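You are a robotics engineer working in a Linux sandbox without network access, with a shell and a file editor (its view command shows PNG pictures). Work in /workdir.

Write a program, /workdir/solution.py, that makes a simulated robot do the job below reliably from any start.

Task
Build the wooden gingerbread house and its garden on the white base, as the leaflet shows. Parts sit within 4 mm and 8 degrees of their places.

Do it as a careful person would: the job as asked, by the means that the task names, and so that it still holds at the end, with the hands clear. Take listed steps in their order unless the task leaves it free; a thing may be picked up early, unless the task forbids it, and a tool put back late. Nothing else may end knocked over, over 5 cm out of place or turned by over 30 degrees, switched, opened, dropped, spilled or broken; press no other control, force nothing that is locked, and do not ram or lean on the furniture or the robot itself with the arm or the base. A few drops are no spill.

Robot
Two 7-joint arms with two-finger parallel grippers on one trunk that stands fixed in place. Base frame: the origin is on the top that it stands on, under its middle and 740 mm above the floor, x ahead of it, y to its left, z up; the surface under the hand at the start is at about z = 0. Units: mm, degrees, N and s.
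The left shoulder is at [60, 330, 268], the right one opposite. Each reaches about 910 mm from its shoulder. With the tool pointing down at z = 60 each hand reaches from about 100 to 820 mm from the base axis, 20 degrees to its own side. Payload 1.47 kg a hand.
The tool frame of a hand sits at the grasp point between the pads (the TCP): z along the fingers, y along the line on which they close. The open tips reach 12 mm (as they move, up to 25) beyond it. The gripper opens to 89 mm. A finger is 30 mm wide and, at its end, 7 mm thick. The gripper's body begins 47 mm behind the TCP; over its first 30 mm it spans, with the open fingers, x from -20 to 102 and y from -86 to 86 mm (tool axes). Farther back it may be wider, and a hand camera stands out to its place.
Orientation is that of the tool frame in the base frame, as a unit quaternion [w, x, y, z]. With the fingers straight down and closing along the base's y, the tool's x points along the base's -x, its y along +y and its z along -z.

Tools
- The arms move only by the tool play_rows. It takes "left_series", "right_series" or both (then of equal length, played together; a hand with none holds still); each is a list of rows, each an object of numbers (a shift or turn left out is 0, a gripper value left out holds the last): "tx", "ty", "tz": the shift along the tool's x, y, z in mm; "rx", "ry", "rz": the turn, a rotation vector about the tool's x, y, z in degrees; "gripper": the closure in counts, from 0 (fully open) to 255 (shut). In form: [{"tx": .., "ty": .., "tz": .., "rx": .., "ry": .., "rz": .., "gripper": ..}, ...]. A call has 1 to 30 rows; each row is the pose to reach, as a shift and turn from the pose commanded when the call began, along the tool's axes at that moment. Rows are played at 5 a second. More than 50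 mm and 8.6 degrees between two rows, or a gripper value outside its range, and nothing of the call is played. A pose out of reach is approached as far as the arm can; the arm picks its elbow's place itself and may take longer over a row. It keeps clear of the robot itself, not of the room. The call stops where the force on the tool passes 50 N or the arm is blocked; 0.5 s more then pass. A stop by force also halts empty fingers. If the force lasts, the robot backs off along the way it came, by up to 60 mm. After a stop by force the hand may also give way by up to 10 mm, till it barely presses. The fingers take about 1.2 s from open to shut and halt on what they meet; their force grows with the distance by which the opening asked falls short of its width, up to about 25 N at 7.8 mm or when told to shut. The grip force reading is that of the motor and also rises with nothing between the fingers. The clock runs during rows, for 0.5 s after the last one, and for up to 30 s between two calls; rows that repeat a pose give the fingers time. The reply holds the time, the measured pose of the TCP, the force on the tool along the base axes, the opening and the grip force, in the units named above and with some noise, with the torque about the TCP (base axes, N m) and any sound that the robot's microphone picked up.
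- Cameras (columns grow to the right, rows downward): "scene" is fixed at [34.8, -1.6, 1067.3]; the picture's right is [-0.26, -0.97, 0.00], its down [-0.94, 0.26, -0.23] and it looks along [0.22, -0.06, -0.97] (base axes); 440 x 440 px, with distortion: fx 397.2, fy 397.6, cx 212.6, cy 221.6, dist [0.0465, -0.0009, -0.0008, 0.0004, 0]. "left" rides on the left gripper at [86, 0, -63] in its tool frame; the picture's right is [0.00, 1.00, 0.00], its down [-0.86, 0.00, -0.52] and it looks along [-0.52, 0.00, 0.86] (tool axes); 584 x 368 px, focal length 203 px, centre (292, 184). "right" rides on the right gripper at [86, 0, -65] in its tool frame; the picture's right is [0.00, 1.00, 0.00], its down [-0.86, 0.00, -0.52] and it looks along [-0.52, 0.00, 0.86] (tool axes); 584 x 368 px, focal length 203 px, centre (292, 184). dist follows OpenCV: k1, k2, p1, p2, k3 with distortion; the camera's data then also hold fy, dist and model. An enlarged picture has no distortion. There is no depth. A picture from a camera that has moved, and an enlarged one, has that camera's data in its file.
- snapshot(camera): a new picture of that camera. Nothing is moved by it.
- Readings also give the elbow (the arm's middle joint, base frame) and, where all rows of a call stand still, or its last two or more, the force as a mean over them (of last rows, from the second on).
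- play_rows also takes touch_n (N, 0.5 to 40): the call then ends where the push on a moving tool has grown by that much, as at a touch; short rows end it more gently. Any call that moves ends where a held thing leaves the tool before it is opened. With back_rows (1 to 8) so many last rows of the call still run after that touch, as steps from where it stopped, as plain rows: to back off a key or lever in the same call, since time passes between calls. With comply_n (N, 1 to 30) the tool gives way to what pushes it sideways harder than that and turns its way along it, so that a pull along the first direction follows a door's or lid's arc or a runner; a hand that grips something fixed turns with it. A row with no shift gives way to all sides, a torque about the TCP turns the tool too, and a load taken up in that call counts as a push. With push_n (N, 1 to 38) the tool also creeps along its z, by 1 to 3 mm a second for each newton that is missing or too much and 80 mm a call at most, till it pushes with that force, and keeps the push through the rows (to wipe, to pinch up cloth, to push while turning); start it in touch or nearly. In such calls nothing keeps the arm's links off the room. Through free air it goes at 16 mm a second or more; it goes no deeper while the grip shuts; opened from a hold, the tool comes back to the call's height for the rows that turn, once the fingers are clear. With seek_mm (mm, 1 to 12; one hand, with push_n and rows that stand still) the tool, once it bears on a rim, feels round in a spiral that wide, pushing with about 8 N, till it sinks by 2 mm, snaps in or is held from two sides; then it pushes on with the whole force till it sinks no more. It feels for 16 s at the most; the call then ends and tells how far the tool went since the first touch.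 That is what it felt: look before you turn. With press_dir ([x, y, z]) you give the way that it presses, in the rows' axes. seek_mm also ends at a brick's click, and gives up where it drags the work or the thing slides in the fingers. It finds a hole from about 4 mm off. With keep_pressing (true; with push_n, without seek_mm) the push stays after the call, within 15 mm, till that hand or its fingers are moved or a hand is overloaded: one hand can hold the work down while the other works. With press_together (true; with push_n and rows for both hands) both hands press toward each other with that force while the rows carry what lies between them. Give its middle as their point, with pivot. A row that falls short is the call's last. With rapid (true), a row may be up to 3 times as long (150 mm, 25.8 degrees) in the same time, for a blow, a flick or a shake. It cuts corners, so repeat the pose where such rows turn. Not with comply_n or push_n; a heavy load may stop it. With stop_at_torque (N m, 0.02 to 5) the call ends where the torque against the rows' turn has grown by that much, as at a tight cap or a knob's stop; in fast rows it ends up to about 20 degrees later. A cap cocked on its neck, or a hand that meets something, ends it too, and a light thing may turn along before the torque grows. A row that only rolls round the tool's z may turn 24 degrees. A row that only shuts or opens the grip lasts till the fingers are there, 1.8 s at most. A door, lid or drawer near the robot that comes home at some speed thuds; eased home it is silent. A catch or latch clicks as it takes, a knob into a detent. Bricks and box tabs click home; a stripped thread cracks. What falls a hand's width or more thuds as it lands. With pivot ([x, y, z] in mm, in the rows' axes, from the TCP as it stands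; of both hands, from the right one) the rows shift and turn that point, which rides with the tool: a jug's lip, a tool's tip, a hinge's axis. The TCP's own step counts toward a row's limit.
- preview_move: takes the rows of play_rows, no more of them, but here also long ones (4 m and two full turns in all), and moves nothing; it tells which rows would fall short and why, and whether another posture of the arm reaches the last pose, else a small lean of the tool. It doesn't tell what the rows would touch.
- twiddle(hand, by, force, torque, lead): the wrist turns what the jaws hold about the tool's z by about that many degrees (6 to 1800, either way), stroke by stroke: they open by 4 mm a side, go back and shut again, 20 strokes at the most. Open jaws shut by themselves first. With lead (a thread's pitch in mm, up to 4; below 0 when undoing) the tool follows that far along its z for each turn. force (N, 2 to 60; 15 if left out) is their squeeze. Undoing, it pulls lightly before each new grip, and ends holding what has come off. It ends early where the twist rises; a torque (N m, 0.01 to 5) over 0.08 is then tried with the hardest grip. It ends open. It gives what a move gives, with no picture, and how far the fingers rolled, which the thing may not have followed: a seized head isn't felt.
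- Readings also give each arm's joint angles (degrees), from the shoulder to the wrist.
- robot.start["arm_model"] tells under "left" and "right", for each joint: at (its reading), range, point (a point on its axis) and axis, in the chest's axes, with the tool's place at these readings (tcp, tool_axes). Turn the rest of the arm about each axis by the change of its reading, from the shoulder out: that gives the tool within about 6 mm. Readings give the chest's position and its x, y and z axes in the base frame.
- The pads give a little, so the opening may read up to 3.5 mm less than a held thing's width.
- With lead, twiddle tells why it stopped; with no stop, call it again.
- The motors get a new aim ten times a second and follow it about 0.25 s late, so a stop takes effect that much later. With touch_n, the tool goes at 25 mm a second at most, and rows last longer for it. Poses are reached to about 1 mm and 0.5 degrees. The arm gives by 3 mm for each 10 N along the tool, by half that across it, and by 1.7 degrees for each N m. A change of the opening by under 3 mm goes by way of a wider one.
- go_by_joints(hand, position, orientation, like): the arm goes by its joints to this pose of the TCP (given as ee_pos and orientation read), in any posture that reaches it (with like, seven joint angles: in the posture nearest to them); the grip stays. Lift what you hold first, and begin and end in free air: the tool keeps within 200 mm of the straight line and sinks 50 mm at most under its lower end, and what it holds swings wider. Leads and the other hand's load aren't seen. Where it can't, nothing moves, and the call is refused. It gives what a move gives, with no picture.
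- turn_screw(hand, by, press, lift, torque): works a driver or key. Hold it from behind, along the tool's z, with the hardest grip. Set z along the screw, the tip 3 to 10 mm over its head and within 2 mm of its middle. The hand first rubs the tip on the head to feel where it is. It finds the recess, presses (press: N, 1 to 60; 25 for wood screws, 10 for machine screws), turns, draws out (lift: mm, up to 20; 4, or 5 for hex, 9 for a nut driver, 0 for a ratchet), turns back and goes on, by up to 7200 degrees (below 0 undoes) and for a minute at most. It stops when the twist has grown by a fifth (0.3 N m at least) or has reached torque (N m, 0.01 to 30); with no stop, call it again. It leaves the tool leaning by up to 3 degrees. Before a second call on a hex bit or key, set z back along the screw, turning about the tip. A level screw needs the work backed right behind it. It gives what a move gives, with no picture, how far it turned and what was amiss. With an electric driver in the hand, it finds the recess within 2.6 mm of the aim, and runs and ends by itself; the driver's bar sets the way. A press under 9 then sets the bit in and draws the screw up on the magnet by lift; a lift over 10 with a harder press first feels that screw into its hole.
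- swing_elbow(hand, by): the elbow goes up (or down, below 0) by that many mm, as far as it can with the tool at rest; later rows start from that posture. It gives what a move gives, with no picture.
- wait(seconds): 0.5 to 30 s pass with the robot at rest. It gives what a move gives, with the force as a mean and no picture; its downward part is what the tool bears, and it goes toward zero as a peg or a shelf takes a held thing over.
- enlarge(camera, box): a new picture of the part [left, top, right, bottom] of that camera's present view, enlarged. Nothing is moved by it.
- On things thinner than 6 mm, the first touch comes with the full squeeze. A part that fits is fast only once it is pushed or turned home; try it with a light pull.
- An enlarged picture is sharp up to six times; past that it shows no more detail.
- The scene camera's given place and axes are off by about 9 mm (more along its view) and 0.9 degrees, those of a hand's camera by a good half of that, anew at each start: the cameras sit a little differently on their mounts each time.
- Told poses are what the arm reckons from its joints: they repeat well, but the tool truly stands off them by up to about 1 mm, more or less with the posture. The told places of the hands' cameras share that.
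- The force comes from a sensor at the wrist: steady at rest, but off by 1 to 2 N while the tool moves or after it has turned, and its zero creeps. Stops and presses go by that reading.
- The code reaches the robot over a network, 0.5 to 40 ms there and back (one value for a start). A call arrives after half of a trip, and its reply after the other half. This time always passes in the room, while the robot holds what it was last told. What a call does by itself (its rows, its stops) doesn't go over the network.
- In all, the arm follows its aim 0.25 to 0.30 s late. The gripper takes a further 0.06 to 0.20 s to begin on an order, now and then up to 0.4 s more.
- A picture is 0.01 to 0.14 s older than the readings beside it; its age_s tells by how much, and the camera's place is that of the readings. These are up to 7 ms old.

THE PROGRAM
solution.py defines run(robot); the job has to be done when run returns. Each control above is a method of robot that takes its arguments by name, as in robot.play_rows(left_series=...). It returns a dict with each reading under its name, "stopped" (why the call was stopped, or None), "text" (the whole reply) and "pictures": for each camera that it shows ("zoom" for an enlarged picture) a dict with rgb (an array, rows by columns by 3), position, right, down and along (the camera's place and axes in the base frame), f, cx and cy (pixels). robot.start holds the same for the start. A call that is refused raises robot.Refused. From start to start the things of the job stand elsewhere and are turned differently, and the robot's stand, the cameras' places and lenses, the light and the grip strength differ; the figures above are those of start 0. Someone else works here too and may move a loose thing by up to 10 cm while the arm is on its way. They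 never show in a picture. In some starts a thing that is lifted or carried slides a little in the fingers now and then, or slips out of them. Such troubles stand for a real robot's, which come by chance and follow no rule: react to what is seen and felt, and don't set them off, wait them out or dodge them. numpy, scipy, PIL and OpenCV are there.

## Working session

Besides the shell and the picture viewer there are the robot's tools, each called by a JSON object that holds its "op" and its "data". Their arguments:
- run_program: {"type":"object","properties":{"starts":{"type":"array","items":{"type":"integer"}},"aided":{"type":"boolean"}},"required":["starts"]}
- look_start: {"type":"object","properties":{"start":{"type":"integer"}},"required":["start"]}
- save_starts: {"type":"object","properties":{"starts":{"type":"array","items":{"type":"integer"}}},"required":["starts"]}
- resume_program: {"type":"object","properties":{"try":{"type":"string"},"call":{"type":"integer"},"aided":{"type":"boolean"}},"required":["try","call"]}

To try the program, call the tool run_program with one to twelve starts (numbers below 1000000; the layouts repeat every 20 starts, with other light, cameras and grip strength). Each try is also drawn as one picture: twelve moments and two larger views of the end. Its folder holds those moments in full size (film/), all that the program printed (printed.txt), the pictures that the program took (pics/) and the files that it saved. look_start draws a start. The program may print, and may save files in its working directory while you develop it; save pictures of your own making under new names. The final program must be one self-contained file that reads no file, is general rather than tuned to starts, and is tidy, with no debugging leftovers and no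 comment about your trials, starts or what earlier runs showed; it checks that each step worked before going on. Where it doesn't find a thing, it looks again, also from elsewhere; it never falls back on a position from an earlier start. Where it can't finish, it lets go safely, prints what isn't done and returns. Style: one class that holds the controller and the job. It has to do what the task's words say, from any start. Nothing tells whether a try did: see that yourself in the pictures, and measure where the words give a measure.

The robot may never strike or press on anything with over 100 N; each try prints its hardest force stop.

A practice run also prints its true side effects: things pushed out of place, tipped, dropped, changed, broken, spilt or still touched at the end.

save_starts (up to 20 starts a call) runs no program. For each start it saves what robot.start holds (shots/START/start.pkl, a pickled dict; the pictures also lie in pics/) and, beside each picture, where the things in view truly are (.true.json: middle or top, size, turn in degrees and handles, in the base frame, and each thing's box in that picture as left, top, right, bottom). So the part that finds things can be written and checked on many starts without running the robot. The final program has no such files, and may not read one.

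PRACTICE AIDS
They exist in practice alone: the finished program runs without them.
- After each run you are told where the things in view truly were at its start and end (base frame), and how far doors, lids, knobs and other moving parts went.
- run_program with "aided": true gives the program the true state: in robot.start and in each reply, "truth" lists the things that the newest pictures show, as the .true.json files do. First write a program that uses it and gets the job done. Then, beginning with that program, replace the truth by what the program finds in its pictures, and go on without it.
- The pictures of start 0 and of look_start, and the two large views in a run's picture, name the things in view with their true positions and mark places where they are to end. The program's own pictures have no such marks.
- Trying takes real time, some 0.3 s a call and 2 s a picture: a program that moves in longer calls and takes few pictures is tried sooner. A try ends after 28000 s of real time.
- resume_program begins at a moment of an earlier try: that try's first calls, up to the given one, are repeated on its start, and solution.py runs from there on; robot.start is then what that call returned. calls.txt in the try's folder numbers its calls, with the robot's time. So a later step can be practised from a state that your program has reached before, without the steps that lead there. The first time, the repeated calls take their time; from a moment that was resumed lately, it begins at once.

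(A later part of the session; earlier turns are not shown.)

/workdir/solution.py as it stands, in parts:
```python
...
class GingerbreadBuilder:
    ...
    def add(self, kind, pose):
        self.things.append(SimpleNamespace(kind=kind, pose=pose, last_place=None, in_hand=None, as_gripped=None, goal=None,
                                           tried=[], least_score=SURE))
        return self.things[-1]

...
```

```bash
cd /workdir && sed -n 1560,1862p solution.py
```

```text
        change = fit.pose @ inverse(self.base.pose)
        for thing in self.built():
            thing.pose = change @ thing.pose

    def check(self, part, views=None):
        """Makes sure that a part sits at its goal: in these views, or if they leave doubt, from two sides, or by a search."""
        for views, spread, starts in ((views, (1, 1, 4, 2, 2, 2), 40), (None, (4, 4, 6, 6, 6, 6), 150)):
            views = views or self.look_round(part, self.base)
            self.find_site([thing for thing in self.built() if thing is not part], views)
            fit = self.refit(part, views, spread, starts)
            if max(fit.score, fit.outline - .05) > SURE and (misfit(part.kind, fit.pose, part.pose) < (3, 5)).all():
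                return
        pose, goal, part.goal = part.pose, part.goal, None
        self.lose(part)
        if fit.score < SURE:
            fit = self.fit_anyhow(part.kind, views, part.last_place, (50, 50, 40), [fit.pose])
        if fit.score < SURE:
            self.find(part)
        else:
            part.pose = fit.pose
        if (misfit(part.kind, part.pose, pose) > TOLERANCE).any():
            raise RuntimeError(f"the {part.kind} doesn't sit right")
        part.pose, part.goal = pose, goal

    # ------------------------------------------------------------ picking

    def miss(self, part, trouble):
        """Ends an attempt to take a part, which then has to be looked for again."""
        self.free_hands()
        if part.pose is not None:
            self.lose(part)
        raise RuntimeError(trouble)

    def sight(self, part, station):
        """Brings the open hand close to its hold, and measures the part on the way, from two sides if there is room."""
        hand, tree, views = station.hand, self.obstacles(), []
        self.grip(hand, station.opening + 30)
        self.put(part, nearest_twin(part.kind, part.pose, station.pose))
        posture = self.posture_for(hand, station.poses, part)
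        sideways = [posture + np.eye(7)[6] * roll for roll in (-75, 75)]
        for rolled in sorted(sideways, key=lambda each: length(each - self.posture(hand))):
            if (abs(rolled[6]) < 170 and gripper_gap(arm_at(hand, rolled)[0][0], self.opening(hand), tree.data) > 6
                    and self.way_is_free(hand, posture, rolled, tree)):
                self.travel(hand, rolled)
                views.append(self.close_view(hand, part, 1.3))
                break
        self.travel(hand, posture)
        for spread, starts in (((5, 5, 4, 3, 3, 3), 100), ((1, 1, 1, 1, 1, 1), 24)):
            views.append(self.close_view(hand, part))
            fit = self.refit(part, views, spread, starts)
            if min(fit.score, fit.latest + .1) < part.least_score:
                self.miss(part, f"the {part.kind} isn't where it was")
            self.put(part, fit.pose)
            self.move(hand, part.pose @ station.hold.pose @ shift(z=-38))

    def pick(self, part, station):
        """Takes a part between the fingers, from where it lies or from the other hand."""
        hand = station.hand
        self.sight(part, station)
        tool, points = part.pose @ station.hold.pose, self.obstacles(part).data
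        if gripper_gap(unsunk(part, points) @ station.hold.pose, station.opening, points) < -1:
            raise RuntimeError(f"there is less room round the {part.kind} than it seemed")
        self.grip(hand, station.opening)
        if self.move(hand, tool @ shift(z=-32), tool, pace=3, touch_n=5):
            self.miss(part, f"the hand met something on its way to the {part.kind}")
        self.grip(hand, 0)
        self.rest()
        if abs(self.opening(hand) - station.hold.width) > 3.6:
            self.grip(hand, station.opening)
            self.miss(part, f"the fingers didn't get hold of the {part.kind}")
        part.in_hand = part.as_gripped = inverse(self.tool[hand]) @ part.pose
        self.held = {hand: part, OTHER[hand]: None}

    def lift(self, hand, goal):
        """Lifts a part just gripped: along its own axis out of a slot or a bad seat at its goal, else straight up."""
        part = self.held[hand]
        seated = (misfit(part.kind, part.pose, goal) < (WAYS[part.kind] + 5, 15)).all()
        way = goal[:3, 2] if seated else part.pose[:3, 2] if part.pose[2, 2] > .97 else np.array([0, 0, 1])
        for distance, pace in ((16, 4), (max(LIFT, seated * WAYS[part.kind] + 20) - 16, 15)):
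            if self.move(hand, shift(*way * distance) @ self.aim[hand], pace=pace):
                raise RuntimeError(f"the {part.kind} is stuck")
        self.measure_hold(hand)

    def hand_over(self, part, giving, meeting):
        self.go(giving.hand, *meeting.giver_poses)
        self.measure_hold(giving.hand)
        self.pick(part, meeting)
        self.grip(giving.hand, giving.hold.openings[-1])
        self.move(giving.hand, self.aim[giving.hand] @ shift(z=-110), pace=12)
        self.measure_hold(meeting.hand)

    def drag(self, thing, strokes, force):
        """Drags a thing by the first of these strokes that can be made, pressing on it with shut fingers."""
        for hand, tool, way in itertools.islice(self.fingerings(thing, strokes), 1):
            self.grip(hand, 0)
            self.go(hand, tool @ shift(z=-STAND_OFF), tool, shift(*way) @ tool)
            self.move(hand, tool @ shift(z=-25), pace=10)
            self.move(hand, tool @ shift(z=5), pace=2, touch_n=2.5)
            self.move(hand, *[self.aim[hand]] * 5, shift(*way) @ self.aim[hand], pace=4, push_n=force,
                      press_dir=(-tool[2, :3]).tolist())
            self.back_off(hand, STAND_OFF)

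    # ------------------------------------------------------------ placing

    def doubt_latest(self, trouble):
        """Ends an attempt to seat a part. The parts of the step before then have to be checked again."""
        done = [kind for kind, _ in STEPS if any(thing.kind == kind for thing in self.built())]
        self.doubted = [thing for thing in self.built() if thing.kind in done[-1:]]
        raise RuntimeError(trouble)

    def lower(self, hand, goal):
        """Lowers the held part toward its goal for as long as it sinks. Returns where it stops, seen from the goal."""
        part = self.held[hand]
        way, place = WAYS[part.kind], (inverse(goal) @ part.pose)[:3, 3]
        while True:
            heights = [place[2]]
            while heights[-1] > -8:
                heights.append(heights[-1] - (3 if 6 < heights[-1] < way - 5 else 1))
            self.play(hand, [shift(*goal[:3, 2] * (height - place[2])) @ self.aim[hand] for height in heights[1:]],
                      touch_n=10 if place[2] < way - 15 else 5.5)  # a long slot may rub
            place = (inverse(goal) @ part.pose)[:3, 3]
            if not 1.5 < place[2] < min(heights[0] - 1, way - 1):
                return place

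    def looks_home(self, hand, goal):
        """Whether a part that sinks no further is home all the same, because it sits lower in the fingers than thought."""
        part = self.held[hand]
        views = [self.close_view(hand, part, 1.3)]
        home, short = (self.refit(part, views, (.4, .4, 1, .6, .6, .6), pose=pose) for pose in (goal, part.pose))
        return home.score > max(short.score - .02, .35) and misfit(part.kind, home.pose, goal)[0] < 1.5

    def seat(self, hand, goal, stride, pecks):
        """Feels for the part's seat round about a goal. Returns whether the part is home."""
        part = self.held[hand]
        way, deepest, tried = WAYS[part.kind], np.array([0, 0, np.inf]), []
        for _ in range(pecks):
            spots = [spot for spot in deepest[:2] + stride * PECKS if all(length(spot - each) > .6 * stride for each in tried)]
            if not spots:
                break
            tried.append(spots[0])
            self.move(hand, goal @ shift(*spots[0], way + 4) @ inverse(part.in_hand), pace=4)
            place = self.lower(hand, goal)
            if abs(place[2]) < 2.2 or place[2] < min(way - 2, 14) and self.looks_home(hand, goal):
                return True
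            deepest = place if place[2] < deepest[2] - .7 else deepest
            self.move(hand, shift(*goal[:3, 2] * max(way + 3 - place[2], 3)) @ self.tool[hand], pace=4)
            if not 0 < place[2] < way + 2.5:
                break
        return False

    def line_up(self, hand, play):
        """Measures the held part and its site in the same pictures.

        Returns how far the seat is off its place on the base: the chimney's seat is the ridge, which can slide by `play`.
        """
        part = self.held[hand]
        self.rest()
        foot, eye = carry(part.pose, HULLS[part.kind][HULLS[part.kind][:, 2] < 2]), (self.tool[hand] @ self.mount[hand])[:3, 3]
        close = self.picture(hand, foot[length(foot - eye).argmin()] - HOVER / 2 * part.pose[:3, 2] + 14 * CORNERS)
        views = self.measure_hold(hand, [close]) + [self.close_view(hand, self.base, 1)]
        self.find_site([self.base] if WAYS[part.kind] == 12 else self.built(), views)
        if part.kind != "chimney":
            return np.zeros(3)
        ridge = next(thing for thing in self.built() if thing.kind == "ridge")
        fit = self.refit(ridge, views, (1, play, .7, .3, .3, .5), 60)
        if fit.score < .35:
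            self.doubt_latest("the ridge isn't where it was")
        return middle_of(fit) - middle_of(ridge)

    def place(self, part, station, goal):
        hand = station.hand
        self.go(hand, *station.poses)
        twin = inverse(self.base.pose) @ nearest_twin(part.kind, self.base.pose @ goal, station.pose)
        for stride, pecks, play in ((1.3, 5, 1.2), (1.3, 11, 8), (2, 11, 3), (1.6, 11, 12)):
            self.move(hand, self.base.pose @ twin @ shift(z=WAYS[part.kind] + HOVER) @ inverse(part.in_hand), pace=15)
            offset = self.line_up(hand, play)
            if self.seat(hand, shift(*offset) @ self.base.pose @ twin, stride, pecks):
                break
        else:
            self.move(hand, station.poses[0])
            self.doubt_latest(f"the {part.kind} doesn't go in")
        lengthwise = self.base.pose[:3, 1]
        if abs(offset @ lengthwise) > 1:  # the chimney slides the ridge to the middle of the roof
            self.move(hand, shift(*-lengthwise * (offset @ lengthwise)) @ self.aim[hand], pace=.7)
        part.pose, part.goal, self.held[hand] = self.base.pose @ twin, goal, None
        self.grip(hand, station.opening)
        self.move(hand, self.aim[hand] @ shift(z=-55), pace=10)
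        self.grip(hand, 60)
        self.check(part, [self.close_view(hand, self.base, 1), self.close_view(hand, part)])

    def set_down(self, hand):
        """Puts the held part on a free spot of the table, or failing that on whatever is below it."""
        part, width, tree = self.held[hand], self.opening(hand), self.obstacles(self.held[hand])
        hold = SimpleNamespace(cost=0, pose=inverse(part.in_hand), width=width, openings=[min(width + 9, 89)], direction=None)
        spots = np.mgrid[160:440:40, self.right_limit + 150:self.left_limit - 100:40, 0:1].reshape(3, -1).T
        radius = length(HULLS[part.kind] - MIDDLES[part.kind]).max()
        room = np.minimum(tree.query(spots + (0, 0, 10))[0], radius + 25)
        spots = spots[np.argsort(length(spots - part.pose[:3, 3]) / 50 - room)[:8]]
        poses = [shift(*spot) @ turn("z", yaw) @ rest
                 for spot in spots for rest in (resting(part.kind, 0), RESTS[part.kind][-1]) for yaw in range(0, 360, 45)]
        poses.sort(key=lambda pose: -tree.query(carry(pose, CLOUDS[part.kind]))[0].min(initial=15))
        stations = (self.station(hand, hold, self.site(part, pose, placing=False)) for pose in poses)
        for station in sorted(itertools.islice(filter(None, stations), 6), key=cost_of):
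            posture = self.choose_posture(hand, station.poses[::-1], tree)[1]
            if posture is not None and self.arrives(hand, posture):
                break
        drop = carry(part.pose, HULLS[part.kind])[:, 2].min() + 6
        self.move(hand, shift(z=-drop) @ self.aim[hand], pace=3, touch_n=3)
        self.held[hand] = None
        self.grip(hand, hold.openings[0])
        self.back_off(hand, STAND_OFF)
        self.lose(part)

    def back_off(self, hand, distance):
        """Withdraws an empty hand along its own axis, or more nearly upward if there is more room that way."""
        points, aim = self.obstacles().data, self.aim[hand]
        ways = [[shift(*unit((0, 0, rise) - aim[:3, 2]) * each) @ aim for each in np.linspace(15, distance, 5)]
                for rise in (0, 1, 9)]
        way = max(ways, key=lambda poses: min(1, *(gripper_gap(pose, self.opening(hand), points) for pose in poses)))
        self.move(hand, way[-1], pace=10)

    def free_hands(self):
        """Lets go of what is held, and backs the hands away from what they are near."""
        for hand in sorted(HANDS, key=lambda each: bool(self.held[each])):
            if self.held[hand]:
                self.set_down(hand)
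            if (self.obstacles().query(carry(self.tool[hand], BALLS[ON_TOOL, 1:4]))[0] - RADII[ON_TOOL]).min() < 18:
                self.back_off(hand, 130 if self.held[OTHER[hand]] else STAND_OFF)
            if self.opening(hand) < 2:
                self.grip(hand, 60)

    # ------------------------------------------------------------ the job

    def steps_left(self):
        return [(kind, goal) for kind, goal in STEPS if not any(np.array_equal(thing.goal, goal) for thing in self.things)]

    def do_step(self, kind, goal):
        parts = [thing for thing in self.things if thing.kind == kind and thing.goal is None]
        for part in parts:
            if part.pose is None:
                self.find(part)
        plans = filter(None, (self.plan(part, self.base.pose @ goal) for part in parts))
        # A part that has fallen comes first, as it may lie on its twin.
        plan = min(plans, key=lambda each: (each.part.last_place is None, each.cost), default=None)
        if not plan and not self.stations(self.site(parts[0], self.base.pose @ goal, placing=True), firm=True):
            self.base_lost = True
            self.drag(self.base, self.ways_back(), 18)
            raise RuntimeError(f"the place of the {kind} can't be reached")
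        if not plan:
            part = min(parts, key=lambda each: each.last_place is None)
            self.drag(part, self.ways_out(part), 4)
            self.lose(part)
            raise RuntimeError(f"the {kind} can't be taken as it lies")
        part, (*takings, placing) = plan.part, plan.stations
        part.tried += [(each.hand, each.poses[1]) for each in (takings[0], placing)]
        self.pick(part, takings[0])
        self.lift(takings[0].hand, self.base.pose @ goal)
        for giving, meeting in zip(takings, takings[1:]):
            self.hand_over(part, giving, meeting)
        self.place(part, placing, goal)

    def inspect(self):
        """Checks once more the parts that the later steps may have disturbed. The topmost ones vouch for those that bear them."""
        views = self.look_round(self.base)
        for kind, part in itertools.product(("figure", "candy post", "tree top", "chimney"), self.built()):
            if part.kind == kind:
                self.check(part, views)

    def build(self):
        """Works through the steps. After a failure it goes on from whatever state things are in, a few times for each step."""
        failures = []
        while not failures or failures.count(failures[-1]) < ATTEMPTS:
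            try:
                if self.base_lost:
                    self.find_base()
                self.free_hands()
                if not self.surveyed:
                    self.survey()
                while self.doubted:
                    self.check(self.doubted.pop())
                for kind, goal in self.steps_left():
                    self.do_step(kind, goal)
                self.inspect()
                break
            except Exception as trouble:
                print(f"Trouble: {trouble}")
                failures.append(len(self.steps_left()))
        self.retire()
        left = [kind for kind, _ in self.steps_left()]
        print("Not done: " + ", ".join(left) if left else "The house and its garden are built.")

    def retire(self):
        """Ends with both hands empty and well above the table."""
        try:
            self.free_hands()
            for hand in HANDS:
                self.look_down(hand, 340, -280 * MIRROR[hand][1], 330)
        except (RuntimeError, self.robot.Refused) as trouble:
            print(f"The hands couldn't be withdrawn: {trouble}")


def run(robot):
    GingerbreadBuilder(robot).build()
```

```bash
cd /workdir && python - <<'E'
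import ast,re,collections
s=open('solution.py').read()
t=ast.parse(s)
names=set()
for n in ast.walk(t):
    if isinstance(n,(ast.FunctionDef,ast.ClassDef)): names.add(n.name)
for n in t.body:
    if isinstance(n,ast.Assign):
        for x in ast.walk(n.targets[0]):
            if isinstance(x,ast.Name): names.add(x.id)
    if isinstance(n,(ast.Import,ast.ImportFrom)):
        for a in n.names: names.add(a.asname or a.name)
c=collections.Counter(re.findall(r'\w+',s))
print([n for n in names if c[n]<2])
# unused locals
for f in ast.walk(t):
    if isinstance(f,ast.FunctionDef):
        st={x.id for x in ast.walk(f) if isinstance(x,ast.Name) and isinstance(x.ctx,ast.Store)}|{a.arg for a in f.args.args}
        ld={x.id for x in ast.walk(f) if isinstance(x,ast.Name) and isinstance(x.ctx,ast.Load)}
        u=st-ld-{'_','self'}
        if u: print(f.name,u)
E
cp solution.py data/final_044.py; md5sum solution.py
```

```text
['__init__']
39e3b888c42dead2adb5d103518b2f2a  solution.py
```

```bash
cd /workdir && md5sum solution.py data/final_044.py && ls runs | tail -5
```

```text
39e3b888c42dead2adb5d103518b2f2a  solution.py
39e3b888c42dead2adb5d103518b2f2a  data/final_044.py
043_start229
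043_start231
043_start232
043_start235
043_start238
```

{"op": "run_program", "data": {"starts": [241,242,244,246,248,249,250,253,254,256,257,259], "aided": false}}

```text
start 241: the program ran to its end; ended at 826 s after 586 calls; force stops 0; side effects: none; picture: runs/044_start241/film.png
truly, at the start (base frame, mm): snow base middle [295.0, -77.0, 11.0], turned 0.0 degrees; side wall middle [313.0, 234.0, 54.0], turned -90.0 degrees; side wall middle [245.0, 234.0, 54.0], turned -90.0 degrees; gable wall middle [449.0, 235.0, 72.0], turned -90.0 degrees; gable wall middle [381.0, 235.0, 72.0], turned -90.0 degrees; roof panel middle [282.0, -290.0, 33.0], turned -92.0 degrees; roof panel middle [496.0, -435.0, 22.0], turned 63.0 degrees; icing ridge middle [167.0, -455.0, 25.0], turned 98.0 degrees; chimney middle [337.0, -460.0, 26.0], turned 13.0 degrees; toy door middle [246.0, 97.0, 42.0], turned -90.0 degrees; tree base middle [382.0, 98.0, 43.0], turned -90.0 degrees; tree top middle [450.0, 98.0, 51.0], turned -90.0 degrees; cookie figure middle [314.0, 97.0, 50.0], turned -90.0 degrees; candy post middle [443.0, -203.0, 8.0], turned 9.0 degrees; candy post middle [291.0, -504.0, 30.0], turned -74.0 degrees; wall board middle [347.0, 182.0, 11.0], turned -90.0 degrees
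truly, at the end (base frame, mm): snow base middle [295.0, -77.0, 11.0], turned 0.0 degrees; side wall middle [302.0, -52.0, 54.0], turned -91.0 degrees; side wall middle [210.0, -51.0, 54.0], turned 89.0 degrees; gable wall middle [256.0, -7.0, 84.0], turned 179.0 degrees; gable wall middle [256.0, -96.0, 84.0], turned 180.0 degrees; roof panel middle [209.0, -51.0, 124.0], turned 180.0 degrees; roof panel middle [303.0, -52.0, 124.0], turned 180.0 degrees; icing ridge middle [256.0, -52.0, 158.0], turned 180.0 degrees; chimney middle [256.0, -52.0, 177.0], turned 0.0 degrees; toy door middle [255.0, -108.0, 42.0], turned 180.0 degrees; tree base middle [382.0, -27.0, 43.0], turned 0.0 degrees; tree top middle [383.0, -28.0, 63.0], turned -90.0 degrees; cookie figure middle [373.0, -136.0, 50.0], turned 0.0 degrees; candy post middle [303.0, -151.0, 40.0], turned 97.0 degrees; candy post middle [207.0, -151.0, 40.0], turned -107.0 degrees; wall board middle [348.0, 182.0, 11.0], turned -90.0 degrees
The house and its garden are built.

start 242: the program ran to its end; ended at 820 s after 581 calls; force stops 0; side effects: none; picture: runs/044_start242/film.png
truly, at the start (base frame, mm): snow base middle [184.0, 155.0, 11.0], turned 0.0 degrees; side wall middle [334.0, 458.0, 54.0], turned -87.0 degrees; side wall middle [266.0, 454.0, 54.0], turned -87.0 degrees; gable wall middle [470.0, 465.0, 72.0], turned -87.0 degrees; gable wall middle [402.0, 461.0, 72.0], turned -87.0 degrees; roof panel middle [186.0, -154.0, 19.0], turned 9.0 degrees; roof panel middle [429.0, -61.0, 33.0], turned -89.0 degrees; icing ridge middle [173.0, 18.0, 19.0], turned -91.0 degrees; chimney middle [390.0, -181.0, 26.0], turned 39.0 degrees; toy door middle [273.0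, 318.0, 42.0], turned -87.0 degrees; tree base middle [409.0, 324.0, 43.0], turned -87.0 degrees; tree top middle [477.0, 328.0, 51.0], turned -87.0 degrees; cookie figure middle [341.0, 321.0, 50.0], turned -87.0 degrees; candy post middle [348.0, -207.0, 40.0], turned -19.0 degrees; candy post middle [248.0, -269.0, 30.0], turned -152.0 degrees; gingerbread house leaflet middle [630.0, 130.0, 133.0], turned -90.0 degrees
truly, at the end (base frame, mm): snow base middle [184.0, 154.0, 11.0], turned 0.0 degrees; side wall middle [98.0, 179.0, 54.0], turned 90.0 degrees; side wall middle [190.0, 179.0, 54.0], turned 90.0 degrees; gable wall middle [144.0, 135.0, 84.0], turned -180.0 degrees; gable wall middle [143.0, 223.0, 84.0], turned 0.0 degrees; roof panel middle [190.0, 179.0, 124.0], turned -180.0 degrees; roof panel middle [97.0, 178.0, 124.0], turned -180.0 degrees; icing ridge middle [143.0, 179.0, 158.0], turned 0.0 degrees; chimney middle [144.0, 179.0, 177.0], turned 1.0 degrees; toy door middle [144.0, 123.0, 42.0], turned -179.0 degrees; tree base middle [270.0, 205.0, 43.0], turned -180.0 degrees; tree top middle [270.0, 204.0, 63.0], turned 90.0 degrees; cookie figure middle [263.0, 97.0, 50.0], turned 1.0 degrees; candy post middle [192.0, 80.0, 40.0], turned 57.0 degrees; candy post middle [97.0, 80.0, 40.0], turned 100.0 degrees; wall board middle [371.0, 408.0, 11.0], turned -87.0 degrees
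The house and its garden are built.

start 244: the program ran to its end; ended at 828 s after 590 calls; force stops 0; side effects: none; picture: runs/044_start244/film.png
truly, at the start (base frame, mm): snow base middle [284.0, 24.0, 11.0], turned 0.0 degrees; side wall middle [320.0, 367.0, 54.0], turned -92.0 degrees; side wall middle [252.0, 368.0, 54.0], turned -92.0 degrees; gable wall middle [456.0, 363.0, 72.0], turned -92.0 degrees; gable wall middle [388.0, 365.0, 72.0], turned -92.0 degrees; roof panel middle [180.0, -191.0, 19.0], turned 33.0 degrees; roof panel middle [450.0, -398.0, 22.0], turned 103.0 degrees; icing ridge middle [509.0, -250.0, 27.0], turned -91.0 degrees; chimney middle [196.0, -324.0, 16.0], turned -179.0 degrees; toy door middle [248.0, 231.0, 42.0], turned -92.0 degrees; tree base middle [384.0, 228.0, 43.0], turned -92.0 degrees; tree top middle [452.0, 226.0, 51.0], turned -92.0 degrees; cookie figure middle [316.0, 230.0, 50.0], turned -92.0 degrees; candy post middle [486.0, -93.0, 30.0], turned -108.0 degrees; candy post middle [444.0, -73.0, 30.0], turned 151.0 degrees; wall board middle [353.0, 314.0, 11.0], turned -92.0 degrees
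truly, at the end (base frame, mm): snow base middle [284.0, 24.0, 11.0], turned 0.0 degrees; side wall middle [198.0, 49.0, 54.0], turned 90.0 degrees; side wall middle [290.0, 49.0, 54.0], turned -90.0 degrees; gable wall middle [244.0, 93.0, 84.0], turned 0.0 degrees; gable wall middle [243.0, 5.0, 84.0], turned 180.0 degrees; roof panel middle [290.0, 49.0, 124.0], turned 180.0 degrees; roof panel middle [197.0, 50.0, 124.0], turned 0.0 degrees; icing ridge middle [244.0, 49.0, 158.0], turned 0.0 degrees; chimney middle [244.0, 50.0, 177.0], turned -91.0 degrees; toy door middle [244.0, -8.0, 42.0], turned -179.0 degrees; tree base middle [370.0, 74.0, 43.0], turned 0.0 degrees; tree top middle [370.0, 74.0, 63.0], turned 90.0 degrees; cookie figure middle [362.0, -34.0, 50.0], turned 180.0 degrees; candy post middle [291.0, -50.0, 40.0], turned -142.0 degrees; candy post middle [195.0, -50.0, 40.0], turned 131.0 degrees; wall board middle [353.0, 314.0, 11.0], turned -92.0 degrees
Trouble: the ridge isn't where it was
The house and its garden are built.

start 246: the program ran to its end; ended at 858 s after 603 calls; force stops 0; side effects: none; picture: runs/044_start246/film.png
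truly, at the start (base frame, mm): snow base middle [336.0, 26.0, 11.0], turned -89.0 degrees; side wall middle [328.0, 365.0, 54.0], turned -86.0 degrees; side wall middle [260.0, 360.0, 54.0], turned -86.0 degrees; gable wall middle [463.0, 376.0, 72.0], turned -86.0 degrees; gable wall middle [396.0, 370.0, 72.0], turned -86.0 degrees; roof panel middle [190.0, -215.0, 20.0], turned -59.0 degrees; roof panel middle [421.0, -208.0, 33.0], turned -88.0 degrees; icing ridge middle [500.0, -396.0, 27.0], turned -159.0 degrees; chimney middle [285.0, -447.0, 16.0], turned 88.0 degrees; toy door middle [271.0, 223.0, 42.0], turned -86.0 degrees; tree base middle [406.0, 234.0, 43.0], turned -86.0 degrees; tree top middle [474.0, 239.0, 51.0], turned -86.0 degrees; cookie figure middle [339.0, 228.0, 50.0], turned -86.0 degrees; candy post middle [183.0, -68.0, 30.0], turned 119.0 degrees; candy post middle [343.0, -306.0, 40.0], turned -165.0 degrees; wall board middle [366.0, 316.0, 11.0], turned -86.0 degrees
truly, at the end (base frame, mm): snow base middle [336.0, 26.0, 11.0], turned -89.0 degrees; side wall middle [361.0, 112.0, 54.0], turned -180.0 degrees; side wall middle [361.0, 20.0, 54.0], turned -180.0 degrees; gable wall middle [405.0, 66.0, 84.0], turned 90.0 degrees; gable wall middle [317.0, 66.0, 84.0], turned -90.0 degrees; roof panel middle [362.0, 19.0, 124.0], turned -90.0 degrees; roof panel middle [361.0, 113.0, 124.0], turned -90.0 degrees; icing ridge middle [362.0, 66.0, 158.0], turned -90.0 degrees; chimney middle [362.0, 66.0, 177.0], turned -90.0 degrees; toy door middle [304.0, 66.0, 42.0], turned 91.0 degrees; tree base middle [387.0, -60.0, 43.0], turned 90.0 degrees; tree top middle [387.0, -60.0, 63.0], turned 0.0 degrees; cookie figure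 middle [279.0, -52.0, 50.0], turned 90.0 degrees; candy post middle [261.0, 18.0, 40.0], turned 30.0 degrees; candy post middle [261.0, 113.0, 40.0], turned -15.0 degrees; wall board middle [366.0, 316.0, 11.0], turned -86.0 degrees
The house and its garden are built.

start 248: the program ran to its end; ended at 958 s after 651 calls; force stops 0; side effects: none; picture: runs/044_start248/film.png
truly, at the start (base frame, mm): snow base middle [280.0, -101.0, 11.0], turned -175.0 degrees; side wall middle [324.0, 259.0, 54.0], turned -86.0 degrees; side wall middle [257.0, 255.0, 54.0], turned -86.0 degrees; gable wall middle [460.0, 268.0, 72.0], turned -86.0 degrees; gable wall middle [392.0, 263.0, 72.0], turned -86.0 degrees; roof panel middle [285.0, -292.0, 33.0], turned -90.0 degrees; roof panel middle [425.0, -292.0, 33.0], turned -90.0 degrees; icing ridge middle [321.0, -499.0, 28.0], turned 12.0 degrees; chimney middle [527.0, -405.0, 11.0], turned 116.0 degrees; toy door middle [265.0, 118.0, 42.0], turned -86.0 degrees; tree base middle [401.0, 127.0, 43.0], turned -86.0 degrees; tree top middle [469.0, 131.0, 51.0], turned -86.0 degrees; cookie figure middle [333.0, 122.0, 50.0], turned -86.0 degrees; candy post middle [225.0, -369.0, 40.0], turned 89.0 degrees; candy post middle [490.0, -497.0, 30.0], turned 34.0 degrees; wall board middle [362.0, 209.0, 11.0], turned -86.0 degrees
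truly, at the end (base frame, mm): snow base middle [280.0, -101.0, 11.0], turned -175.0 degrees; side wall middle [368.0, -118.0, 54.0], turned -85.0 degrees; side wall middle [277.0, -127.0, 54.0], turned 96.0 degrees; gable wall middle [327.0, -166.0, 84.0], turned 6.0 degrees; gable wall middle [318.0, -79.0, 84.0], turned -174.0 degrees; roof panel middle [276.0, -127.0, 124.0], turned -174.0 degrees; roof panel middle [369.0, -118.0, 124.0], turned 6.0 degrees; icing ridge middle [322.0, -123.0, 158.0], turned 6.0 degrees; chimney middle [323.0, -123.0, 177.0], turned -175.0 degrees; toy door middle [317.0, -66.0, 42.0], turned 6.0 degrees; tree base middle [200.0, -159.0, 43.0], turned -175.0 degrees; tree top middle [200.0, -159.0, 63.0], turned -85.0 degrees; cookie figure middle [197.0, -51.0, 50.0], turned -174.0 degrees; candy post middle [266.0, -28.0, 40.0], turned -133.0 degrees; candy post middle [361.0, -19.0, 40.0], turned 161.0 degrees; wall board middle [362.0, 209.0, 11.0], turned -86.0 degrees
The house and its garden are built.

start 249: the program ran to its end; ended at 865 s after 606 calls; force stops 0; side effects: none; picture: runs/044_start249/film.png
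truly, at the start (base frame, mm): snow base middle [355.0, 130.0, 11.0], turned -90.0 degrees; side wall middle [324.0, 454.0, 54.0], turned -89.0 degrees; side wall middle [256.0, 454.0, 54.0], turned -89.0 degrees; gable wall middle [460.0, 456.0, 72.0], turned -89.0 degrees; gable wall middle [392.0, 455.0, 72.0], turned -89.0 degrees; roof panel middle [180.0, -149.0, 19.0], turned -21.0 degrees; roof panel middle [425.0, -92.0, 33.0], turned -90.0 degrees; icing ridge middle [400.0, -185.0, 29.0], turned -90.0 degrees; chimney middle [183.0, -275.0, 11.0], turned 58.0 degrees; toy door middle [257.0, 317.0, 42.0], turned -89.0 degrees; tree base middle [393.0, 318.0, 43.0], turned -89.0 degrees; tree top middle [461.0, 319.0, 51.0], turned -89.0 degrees; cookie figure middle [325.0, 317.0, 50.0], turned -89.0 degrees; candy post middle [207.0, 70.0, 30.0], turned 100.0 degrees; candy post middle [244.0, -316.0, 30.0], turned 104.0 degrees; gingerbread house leaflet middle [627.0, 144.0, 133.0], turned -91.0 degrees
truly, at the end (base frame, mm): snow base middle [355.0, 130.0, 11.0], turned -90.0 degrees; side wall middle [380.0, 216.0, 54.0], turned -180.0 degrees; side wall middle [380.0, 124.0, 54.0], turned -180.0 degrees; gable wall middle [336.0, 170.0, 84.0], turned -90.0 degrees; gable wall middle [424.0, 170.0, 84.0], turned 90.0 degrees; roof panel middle [381.0, 123.0, 124.0], turned 90.0 degrees; roof panel middle [381.0, 217.0, 124.0], turned -90.0 degrees; icing ridge middle [382.0, 170.0, 158.0], turned -90.0 degrees; chimney middle [382.0, 170.0, 177.0], turned 0.0 degrees; toy door middle [323.0, 170.0, 42.0], turned 90.0 degrees; tree base middle [405.0, 44.0, 43.0], turned 90.0 degrees; tree top middle [405.0, 44.0, 63.0], turned 0.0 degrees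; cookie figure middle [297.0, 52.0, 50.0], turned 90.0 degrees; candy post middle [281.0, 122.0, 40.0], turned -174.0 degrees; candy post middle [281.0, 218.0, 40.0], turned -31.0 degrees; wall board middle [358.0, 403.0, 11.0], turned -89.0 degrees
The house and its garden are built.

start 250: the program ran to its end; ended at 846 s after 586 calls; force stops 0; side effects: none; picture: runs/044_start250/film.png
truly, at the start (base frame, mm): snow base middle [207.0, -47.0, 11.0], turned 3.0 degrees; side wall middle [325.0, 258.0, 54.0], turned -89.0 degrees; side wall middle [257.0, 257.0, 54.0], turned -89.0 degrees; gable wall middle [461.0, 261.0, 72.0], turned -89.0 degrees; gable wall middle [393.0, 260.0, 72.0], turned -89.0 degrees; roof panel middle [285.0, -292.0, 33.0], turned -90.0 degrees; roof panel middle [440.0, -124.0, 13.0], turned -62.0 degrees; icing ridge middle [490.0, -376.0, 23.0], turned 0.0 degrees; chimney middle [325.0, -521.0, 11.0], turned -10.0 degrees; toy door middle [260.0, 120.0, 42.0], turned -89.0 degrees; tree base middle [396.0, 123.0, 43.0], turned -89.0 degrees; tree top middle [464.0, 124.0, 51.0], turned -89.0 degrees; cookie figure middle [328.0, 122.0, 50.0], turned -89.0 degrees; candy post middle [291.0, -423.0, 40.0], turned 149.0 degrees; candy post middle [167.0, -279.0, 30.0], turned 148.0 degrees; wall board middle [360.0, 207.0, 11.0], turned -89.0 degrees
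truly, at the end (base frame, mm): snow base middle [207.0, -47.0, 11.0], turned 3.0 degrees; side wall middle [212.0, -22.0, 54.0], turned -87.0 degrees; side wall middle [120.0, -27.0, 54.0], turned 93.0 degrees; gable wall middle [163.0, 19.0, 84.0], turned 4.0 degrees; gable wall middle [168.0, -68.0, 84.0], turned -177.0 degrees; roof panel middle [119.0, -27.0, 124.0], turned -177.0 degrees; roof panel middle [212.0, -22.0, 124.0], turned 3.0 degrees; icing ridge middle [165.0, -25.0, 158.0], turned 3.0 degrees; chimney middle [166.0, -24.0, 177.0], turned -87.0 degrees; toy door middle [169.0, -81.0, 42.0], turned -176.0 degrees; tree base middle [290.0, 7.0, 43.0], turned -177.0 degrees; tree top middle [290.0, 7.0, 63.0], turned -87.0 degrees; cookie figure middle [288.0, -100.0, 50.0], turned 3.0 degrees; candy post middle [123.0, -126.0, 40.0], turned 133.0 degrees; candy post middle [219.0, -121.0, 40.0], turned 98.0 degrees; wall board middle [360.0, 207.0, 11.0], turned -89.0 degrees
Trouble: there is no free way for the right arm
Trouble: there is no free way for the right arm
Trouble: there is no free way for the right arm
The house and its garden are built.

start 253: the program ran to its end; ended at 915 s after 617 calls; force stops 0; side effects: none; picture: runs/044_start253/film.png
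truly, at the start (base frame, mm): snow base middle [273.0, -87.0, 11.0], turned -167.0 degrees; side wall middle [272.0, 247.0, 54.0], turned -88.0 degrees; side wall middle [204.0, 244.0, 54.0], turned -88.0 degrees; gable wall middle [408.0, 252.0, 72.0], turned -88.0 degrees; gable wall middle [340.0, 249.0, 72.0], turned -88.0 degrees; roof panel middle [235.0, -292.0, 33.0], turned -90.0 degrees; roof panel middle [375.0, -292.0, 33.0], turned -90.0 degrees; icing ridge middle [260.0, -525.0, 19.0], turned 83.0 degrees; toy door middle [209.0, 107.0, 42.0], turned -88.0 degrees; tree base middle [344.0, 112.0, 43.0], turned -88.0 degrees; tree top middle [412.0, 115.0, 51.0], turned -88.0 degrees; cookie figure middle [276.0, 110.0, 50.0], turned -88.0 degrees; candy post middle [323.0, -455.0, 40.0], turned 107.0 degrees; candy post middle [150.0, -499.0, 30.0], turned 107.0 degrees; gingerbread house leaflet middle [578.0, -92.0, 133.0], turned -89.0 degrees; wall board middle [307.0, 196.0, 11.0], turned -88.0 degrees
truly, at the end (base frame, mm): snow base middle [273.0, -87.0, 11.0], turned -167.0 degrees; side wall middle [273.0, -113.0, 54.0], turned -77.0 degrees; side wall middle [363.0, -93.0, 54.0], turned -77.0 degrees; gable wall middle [308.0, -60.0, 84.0], turned -167.0 degrees; gable wall middle [328.0, -146.0, 84.0], turned -167.0 degrees; roof panel middle [273.0, -114.0, 124.0], turned 13.0 degrees; roof panel middle [364.0, -92.0, 124.0], turned 13.0 degrees; icing ridge middle [318.0, -103.0, 158.0], turned -167.0 degrees; chimney middle [318.0, -103.0, 177.0], turned 103.0 degrees; toy door middle [305.0, -47.0, 42.0], turned 13.0 degrees; tree base middle [201.0, -155.0, 43.0], turned 13.0 degrees; tree top middle [201.0, -156.0, 63.0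], turned -77.0 degrees; cookie figure middle [184.0, -48.0, 50.0], turned 14.0 degrees; candy post middle [342.0, 4.0, 40.0], turned -160.0 degrees; candy post middle [249.0, -17.0, 40.0], turned -85.0 degrees; wall board middle [307.0, 196.0, 11.0], turned -88.0 degrees
The house and its garden are built.

start 254: the program ran to its end; ended at 936 s after 632 calls; force stops 0; side effects: none; picture: runs/044_start254/film.png
truly, at the start (base frame, mm): snow base middle [374.0, 198.0, 11.0], turned -1.0 degrees; side wall middle [301.0, 540.0, 54.0], turned -80.0 degrees; side wall middle [234.0, 528.0, 54.0], turned -80.0 degrees; gable wall middle [435.0, 565.0, 72.0], turned -80.0 degrees; gable wall middle [368.0, 552.0, 72.0], turned -80.0 degrees; roof panel middle [157.0, -128.0, 18.0], turned -55.0 degrees; roof panel middle [425.0, 8.0, 33.0], turned -90.0 degrees; icing ridge middle [165.0, 113.0, 19.0], turned 19.0 degrees; chimney middle [429.0, -236.0, 16.0], turned 107.0 degrees; toy door middle [259.0, 393.0, 42.0], turned -80.0 degrees; tree base middle [393.0, 417.0, 43.0], turned -80.0 degrees; tree top middle [459.0, 430.0, 51.0], turned -80.0 degrees; cookie figure middle [326.0, 405.0, 50.0], turned -80.0 degrees; candy post middle [519.0, -50.0, 30.0], turned 69.0 degrees; candy post middle [325.0, -129.0, 40.0], turned 176.0 degrees; wall board middle [344.0, 495.0, 11.0], turned -80.0 degrees
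truly, at the end (base frame, mm): snow base middle [374.0, 198.0, 11.0], turned -1.0 degrees; side wall middle [289.0, 225.0, 54.0], turned -91.0 degrees; side wall middle [381.0, 223.0, 54.0], turned -91.0 degrees; gable wall middle [334.0, 180.0, 84.0], turned 179.0 degrees; gable wall middle [336.0, 268.0, 84.0], turned -1.0 degrees; roof panel middle [382.0, 223.0, 124.0], turned -1.0 degrees; roof panel middle [288.0, 225.0, 124.0], turned 179.0 degrees; icing ridge middle [335.0, 223.0, 158.0], turned 179.0 degrees; chimney middle [335.0, 223.0, 177.0], turned 179.0 degrees; toy door middle [334.0, 168.0, 42.0], turned 180.0 degrees; tree base middle [462.0, 247.0, 43.0], turned 179.0 degrees; tree top middle [462.0, 247.0, 63.0], turned 89.0 degrees; cookie figure middle [452.0, 139.0, 50.0], turned 179.0 degrees; candy post middle [381.0, 124.0, 40.0], turned -173.0 degrees; candy post middle [285.0, 126.0, 40.0], turned 179.0 degrees; napkin middle [345.0, -379.0, 21.0], its own corners [[372.0, -303.0, 1.0], [422.0, -384.0, 1.0], [329.0, -491.0, 1.0], [260.0, -427.0, 1.0]], 27% lying open
Trouble: there is less room round the side wall than it seemed
The house and its garden are built.

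start 256: the program ran to its end; ended at 824 s after 573 calls; force stops 0; side effects: none; picture: runs/044_start256/film.png
truly, at the start (base frame, mm): snow base middle [266.0, 75.0, 11.0], turned -94.0 degrees; side wall middle [279.0, 416.0, 54.0], turned -94.0 degrees; side wall middle [211.0, 420.0, 54.0], turned -94.0 degrees; gable wall middle [415.0, 407.0, 72.0], turned -94.0 degrees; gable wall middle [347.0, 411.0, 72.0], turned -94.0 degrees; roof panel middle [106.0, -175.0, 18.0], turned -24.0 degrees; roof panel middle [375.0, -142.0, 33.0], turned -90.0 degrees; icing ridge middle [350.0, -234.0, 29.0], turned -90.0 degrees; chimney middle [328.0, -370.0, 11.0], turned -173.0 degrees; toy door middle [203.0, 283.0, 42.0], turned -94.0 degrees; tree base middle [338.0, 275.0, 43.0], turned -94.0 degrees; tree top middle [406.0, 270.0, 51.0], turned -94.0 degrees; cookie figure middle [270.0, 279.0, 50.0], turned -94.0 degrees; candy post middle [257.0, -187.0, 40.0], turned 74.0 degrees; candy post middle [254.0, -281.0, 40.0], turned 70.0 degrees; gingerbread house leaflet middle [580.0, 80.0, 133.0], turned -90.0 degrees
truly, at the end (base frame, mm): snow base middle [266.0, 75.0, 11.0], turned -94.0 degrees; side wall middle [297.0, 158.0, 54.0], turned 176.0 degrees; side wall middle [291.0, 67.0, 54.0], turned 176.0 degrees; gable wall middle [338.0, 109.0, 84.0], turned 86.0 degrees; gable wall middle [250.0, 116.0, 84.0], turned -94.0 degrees; roof panel middle [291.0, 66.0, 124.0], turned -94.0 degrees; roof panel middle [298.0, 159.0, 124.0], turned -94.0 degrees; icing ridge middle [296.0, 112.0, 158.0], turned -94.0 degrees; chimney middle [296.0, 112.0, 177.0], turned 176.0 degrees; toy door middle [237.0, 117.0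, 42.0], turned 87.0 degrees; tree base middle [310.0, -15.0, 43.0], turned 86.0 degrees; tree top middle [311.0, -15.0, 63.0], turned -4.0 degrees; cookie figure middle [203.0, 1.0, 50.0], turned -94.0 degrees; candy post middle [198.0, 168.0, 40.0], turned -63.0 degrees; candy post middle [192.0, 72.0, 40.0], turned -132.0 degrees; wall board middle [310.0, 362.0, 11.0], turned -94.0 degrees
The house and its garden are built.

start 257: the program ran to its end; ended at 869 s after 605 calls; force stops 0; side effects: none; picture: runs/044_start257/film.png
truly, at the start (base frame, mm): snow base middle [308.0, -118.0, 11.0], turned -18.0 degrees; side wall middle [282.0, 221.0, 54.0], turned -90.0 degrees; side wall middle [214.0, 220.0, 54.0], turned -90.0 degrees; gable wall middle [418.0, 222.0, 72.0], turned -90.0 degrees; gable wall middle [350.0, 222.0, 72.0], turned -90.0 degrees; roof panel middle [248.0, -339.0, 33.0], turned -90.0 degrees; roof panel middle [388.0, -339.0, 33.0], turned -90.0 degrees; icing ridge middle [232.0, -587.0, 19.0], turned -101.0 degrees; chimney middle [303.0, -418.0, 26.0], turned 87.0 degrees; toy door middle [215.0, 83.0, 42.0], turned -90.0 degrees; tree base middle [351.0, 85.0, 43.0], turned -90.0 degrees; tree top middle [419.0, 85.0, 51.0], turned -90.0 degrees; cookie figure middle [283.0, 84.0, 50.0], turned -90.0 degrees; candy post middle [306.0, -468.0, 40.0], turned 53.0 degrees; gingerbread house leaflet middle [580.0, -120.0, 133.0], turned -90.0 degrees; wall board middle [316.0, 169.0, 11.0], turned -90.0 degrees
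truly, at the end (base frame, mm): snow base middle [308.0, -118.0, 11.0], turned -18.0 degrees; side wall middle [321.0, -95.0, 54.0], turned -107.0 degrees; side wall middle [234.0, -68.0, 54.0], turned 73.0 degrees; gable wall middle [264.0, -123.0, 84.0], turned 162.0 degrees; gable wall middle [291.0, -39.0, 84.0], turned 163.0 degrees; roof panel middle [322.0, -96.0, 124.0], turned -17.0 degrees; roof panel middle [233.0, -67.0, 124.0], turned -17.0 degrees; icing ridge middle [277.0, -82.0, 158.0], turned -17.0 degrees; chimney middle [277.0, -82.0, 177.0], turned 163.0 degrees; toy door middle [259.0, -136.0, 42.0], turned 163.0 degrees; tree base middle [405.0, -96.0, 43.0], turned 162.0 degrees; tree top middle [405.0, -96.0, 63.0], turned -108.0 degrees; cookie figure middle [365.0, -197.0, 50.0], turned 162.0 degrees; candy post middle [293.0, -191.0, 40.0], turned -104.0 degrees; candy post middle [202.0, -162.0, 40.0], turned -49.0 degrees; wall board middle [316.0, 169.0, 11.0], turned -90.0 degrees
The house and its garden are built.

start 259: the program ran to its end; ended at 780 s after 547 calls; force stops 0; side effects: none; picture: runs/044_start259/film.png
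truly, at the start (base frame, mm): snow base middle [306.0, 21.0, 11.0], turned 5.0 degrees; side wall middle [308.0, 357.0, 54.0], turned -83.0 degrees; side wall middle [241.0, 349.0, 54.0], turned -83.0 degrees; gable wall middle [443.0, 375.0, 72.0], turned -83.0 degrees; gable wall middle [375.0, 366.0, 72.0], turned -83.0 degrees; roof panel middle [304.0, -182.0, 33.0], turned -91.0 degrees; roof panel middle [444.0, -186.0, 33.0], turned -91.0 degrees; icing ridge middle [495.0, -394.0, 27.0], turned 9.0 degrees; chimney middle [315.0, -372.0, 26.0], turned -77.0 degrees; toy door middle [258.0, 213.0, 42.0], turned -83.0 degrees; tree base middle [393.0, 230.0, 43.0], turned -83.0 degrees; tree top middle [460.0, 239.0, 51.0], turned -83.0 degrees; cookie figure middle [325.0, 222.0, 50.0], turned -83.0 degrees; candy post middle [434.0, -343.0, 40.0], turned 135.0 degrees; candy post middle [164.0, -216.0, 30.0], turned -129.0 degrees; gingerbread house leaflet middle [632.0, 26.0, 133.0], turned -90.0 degrees
truly, at the end (base frame, mm): snow base middle [306.0, 21.0, 11.0], turned 5.0 degrees; side wall middle [310.0, 46.0, 54.0], turned -85.0 degrees; side wall middle [218.0, 37.0, 54.0], turned -85.0 degrees; gable wall middle [260.0, 86.0, 84.0], turned 5.0 degrees; gable wall middle [268.0, -2.0, 84.0], turned -174.0 degrees; roof panel middle [218.0, 37.0, 124.0], turned -175.0 degrees; roof panel middle [311.0, 46.0, 124.0], turned 5.0 degrees; icing ridge middle [264.0, 41.0, 158.0], turned -175.0 degrees; chimney middle [264.0, 42.0, 177.0], turned 6.0 degrees; toy door middle [269.0, -14.0, 42.0], turned -174.0 degrees; tree base middle [387.0, 79.0, 43.0], turned 5.0 degrees; tree top middle [387.0, 78.0, 63.0], turned -85.0 degrees; cookie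 figure middle [389.0, -29.0, 50.0], turned -175.0 degrees; candy post middle [225.0, -61.0, 40.0], turned 10.0 degrees; candy post middle [321.0, -52.0, 40.0], turned 126.0 degrees; wall board middle [348.0, 310.0, 11.0], turned -83.0 degrees
The house and its garden are built.
```

```bash
cd /workdir; ls runs/044_start250 | head; ls runs/044_start250/film | head -20; cat runs/044_start250/printed.txt; head -c 600 runs/044_start250/calls.txt; echo; for r in runs/044_*; do echo $r $(grep -c -i -E "thud|left the tool" $r/calls.txt) $(grep -c -i refus $r/calls.txt); done
```

```text
calls.txt
film
film.png
pics
printed.txt
solution.py
00_0s.png
01_37s.png
02_70s.png
03_128s.png
04_168s.png
05_209s.png
06_281s.png
07_354s.png
08_442s.png
09_550s.png
10_716s.png
11_846s.png
Trouble: there is no free way for the right arm
Trouble: there is no free way for the right arm
Trouble: there is no free way for the right arm
The house and its garden are built.
1 1.0 s play_rows
2 5.6 s go_by_joints
3 6.6 s wait
4 6.6 s snapshot
5 6.6 s enlarge
6 6.7 s enlarge
7 6.7 s enlarge
8 6.7 s enlarge
9 9.4 s go_by_joints
10 10.4 s wait
11 10.4 s snapshot
12 10.5 s enlarge
13 10.5 s enlarge
14 10.5 s enlarge
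15 10.6 s enlarge
16 11.6 s play_rows
17 16.4 s go_by_joints
18 17.4 s wait
19 17.4 s snapshot
20 17.5 s enlarge
21 17.5 s enlarge
22 17.5 s enlarge
23 17.6 s enlarge
24 20.1 s go_by_joints
25 21.1 s wait
26 21.1 s snapshot
27 21.2 s enlarge
28 21.2 s enlarge
29 21.2 s enlarge
30 21.3 s enlarge
31 36.8 s go_by_joints
32 37.8 s wait
33 37.8 s enlarge
34 40.
runs/044_start241 0 0
runs/044_start242 0 0
runs/044_start244 0 0
runs/044_start246 0 0
runs/044_start248 0 0
runs/044_start249 0 0
runs/044_start250 0 0
runs/044_start253 0 0
runs/044_start254 0 0
runs/044_start256 0 0
runs/044_start257 0 0
runs/044_start259 0 0
```

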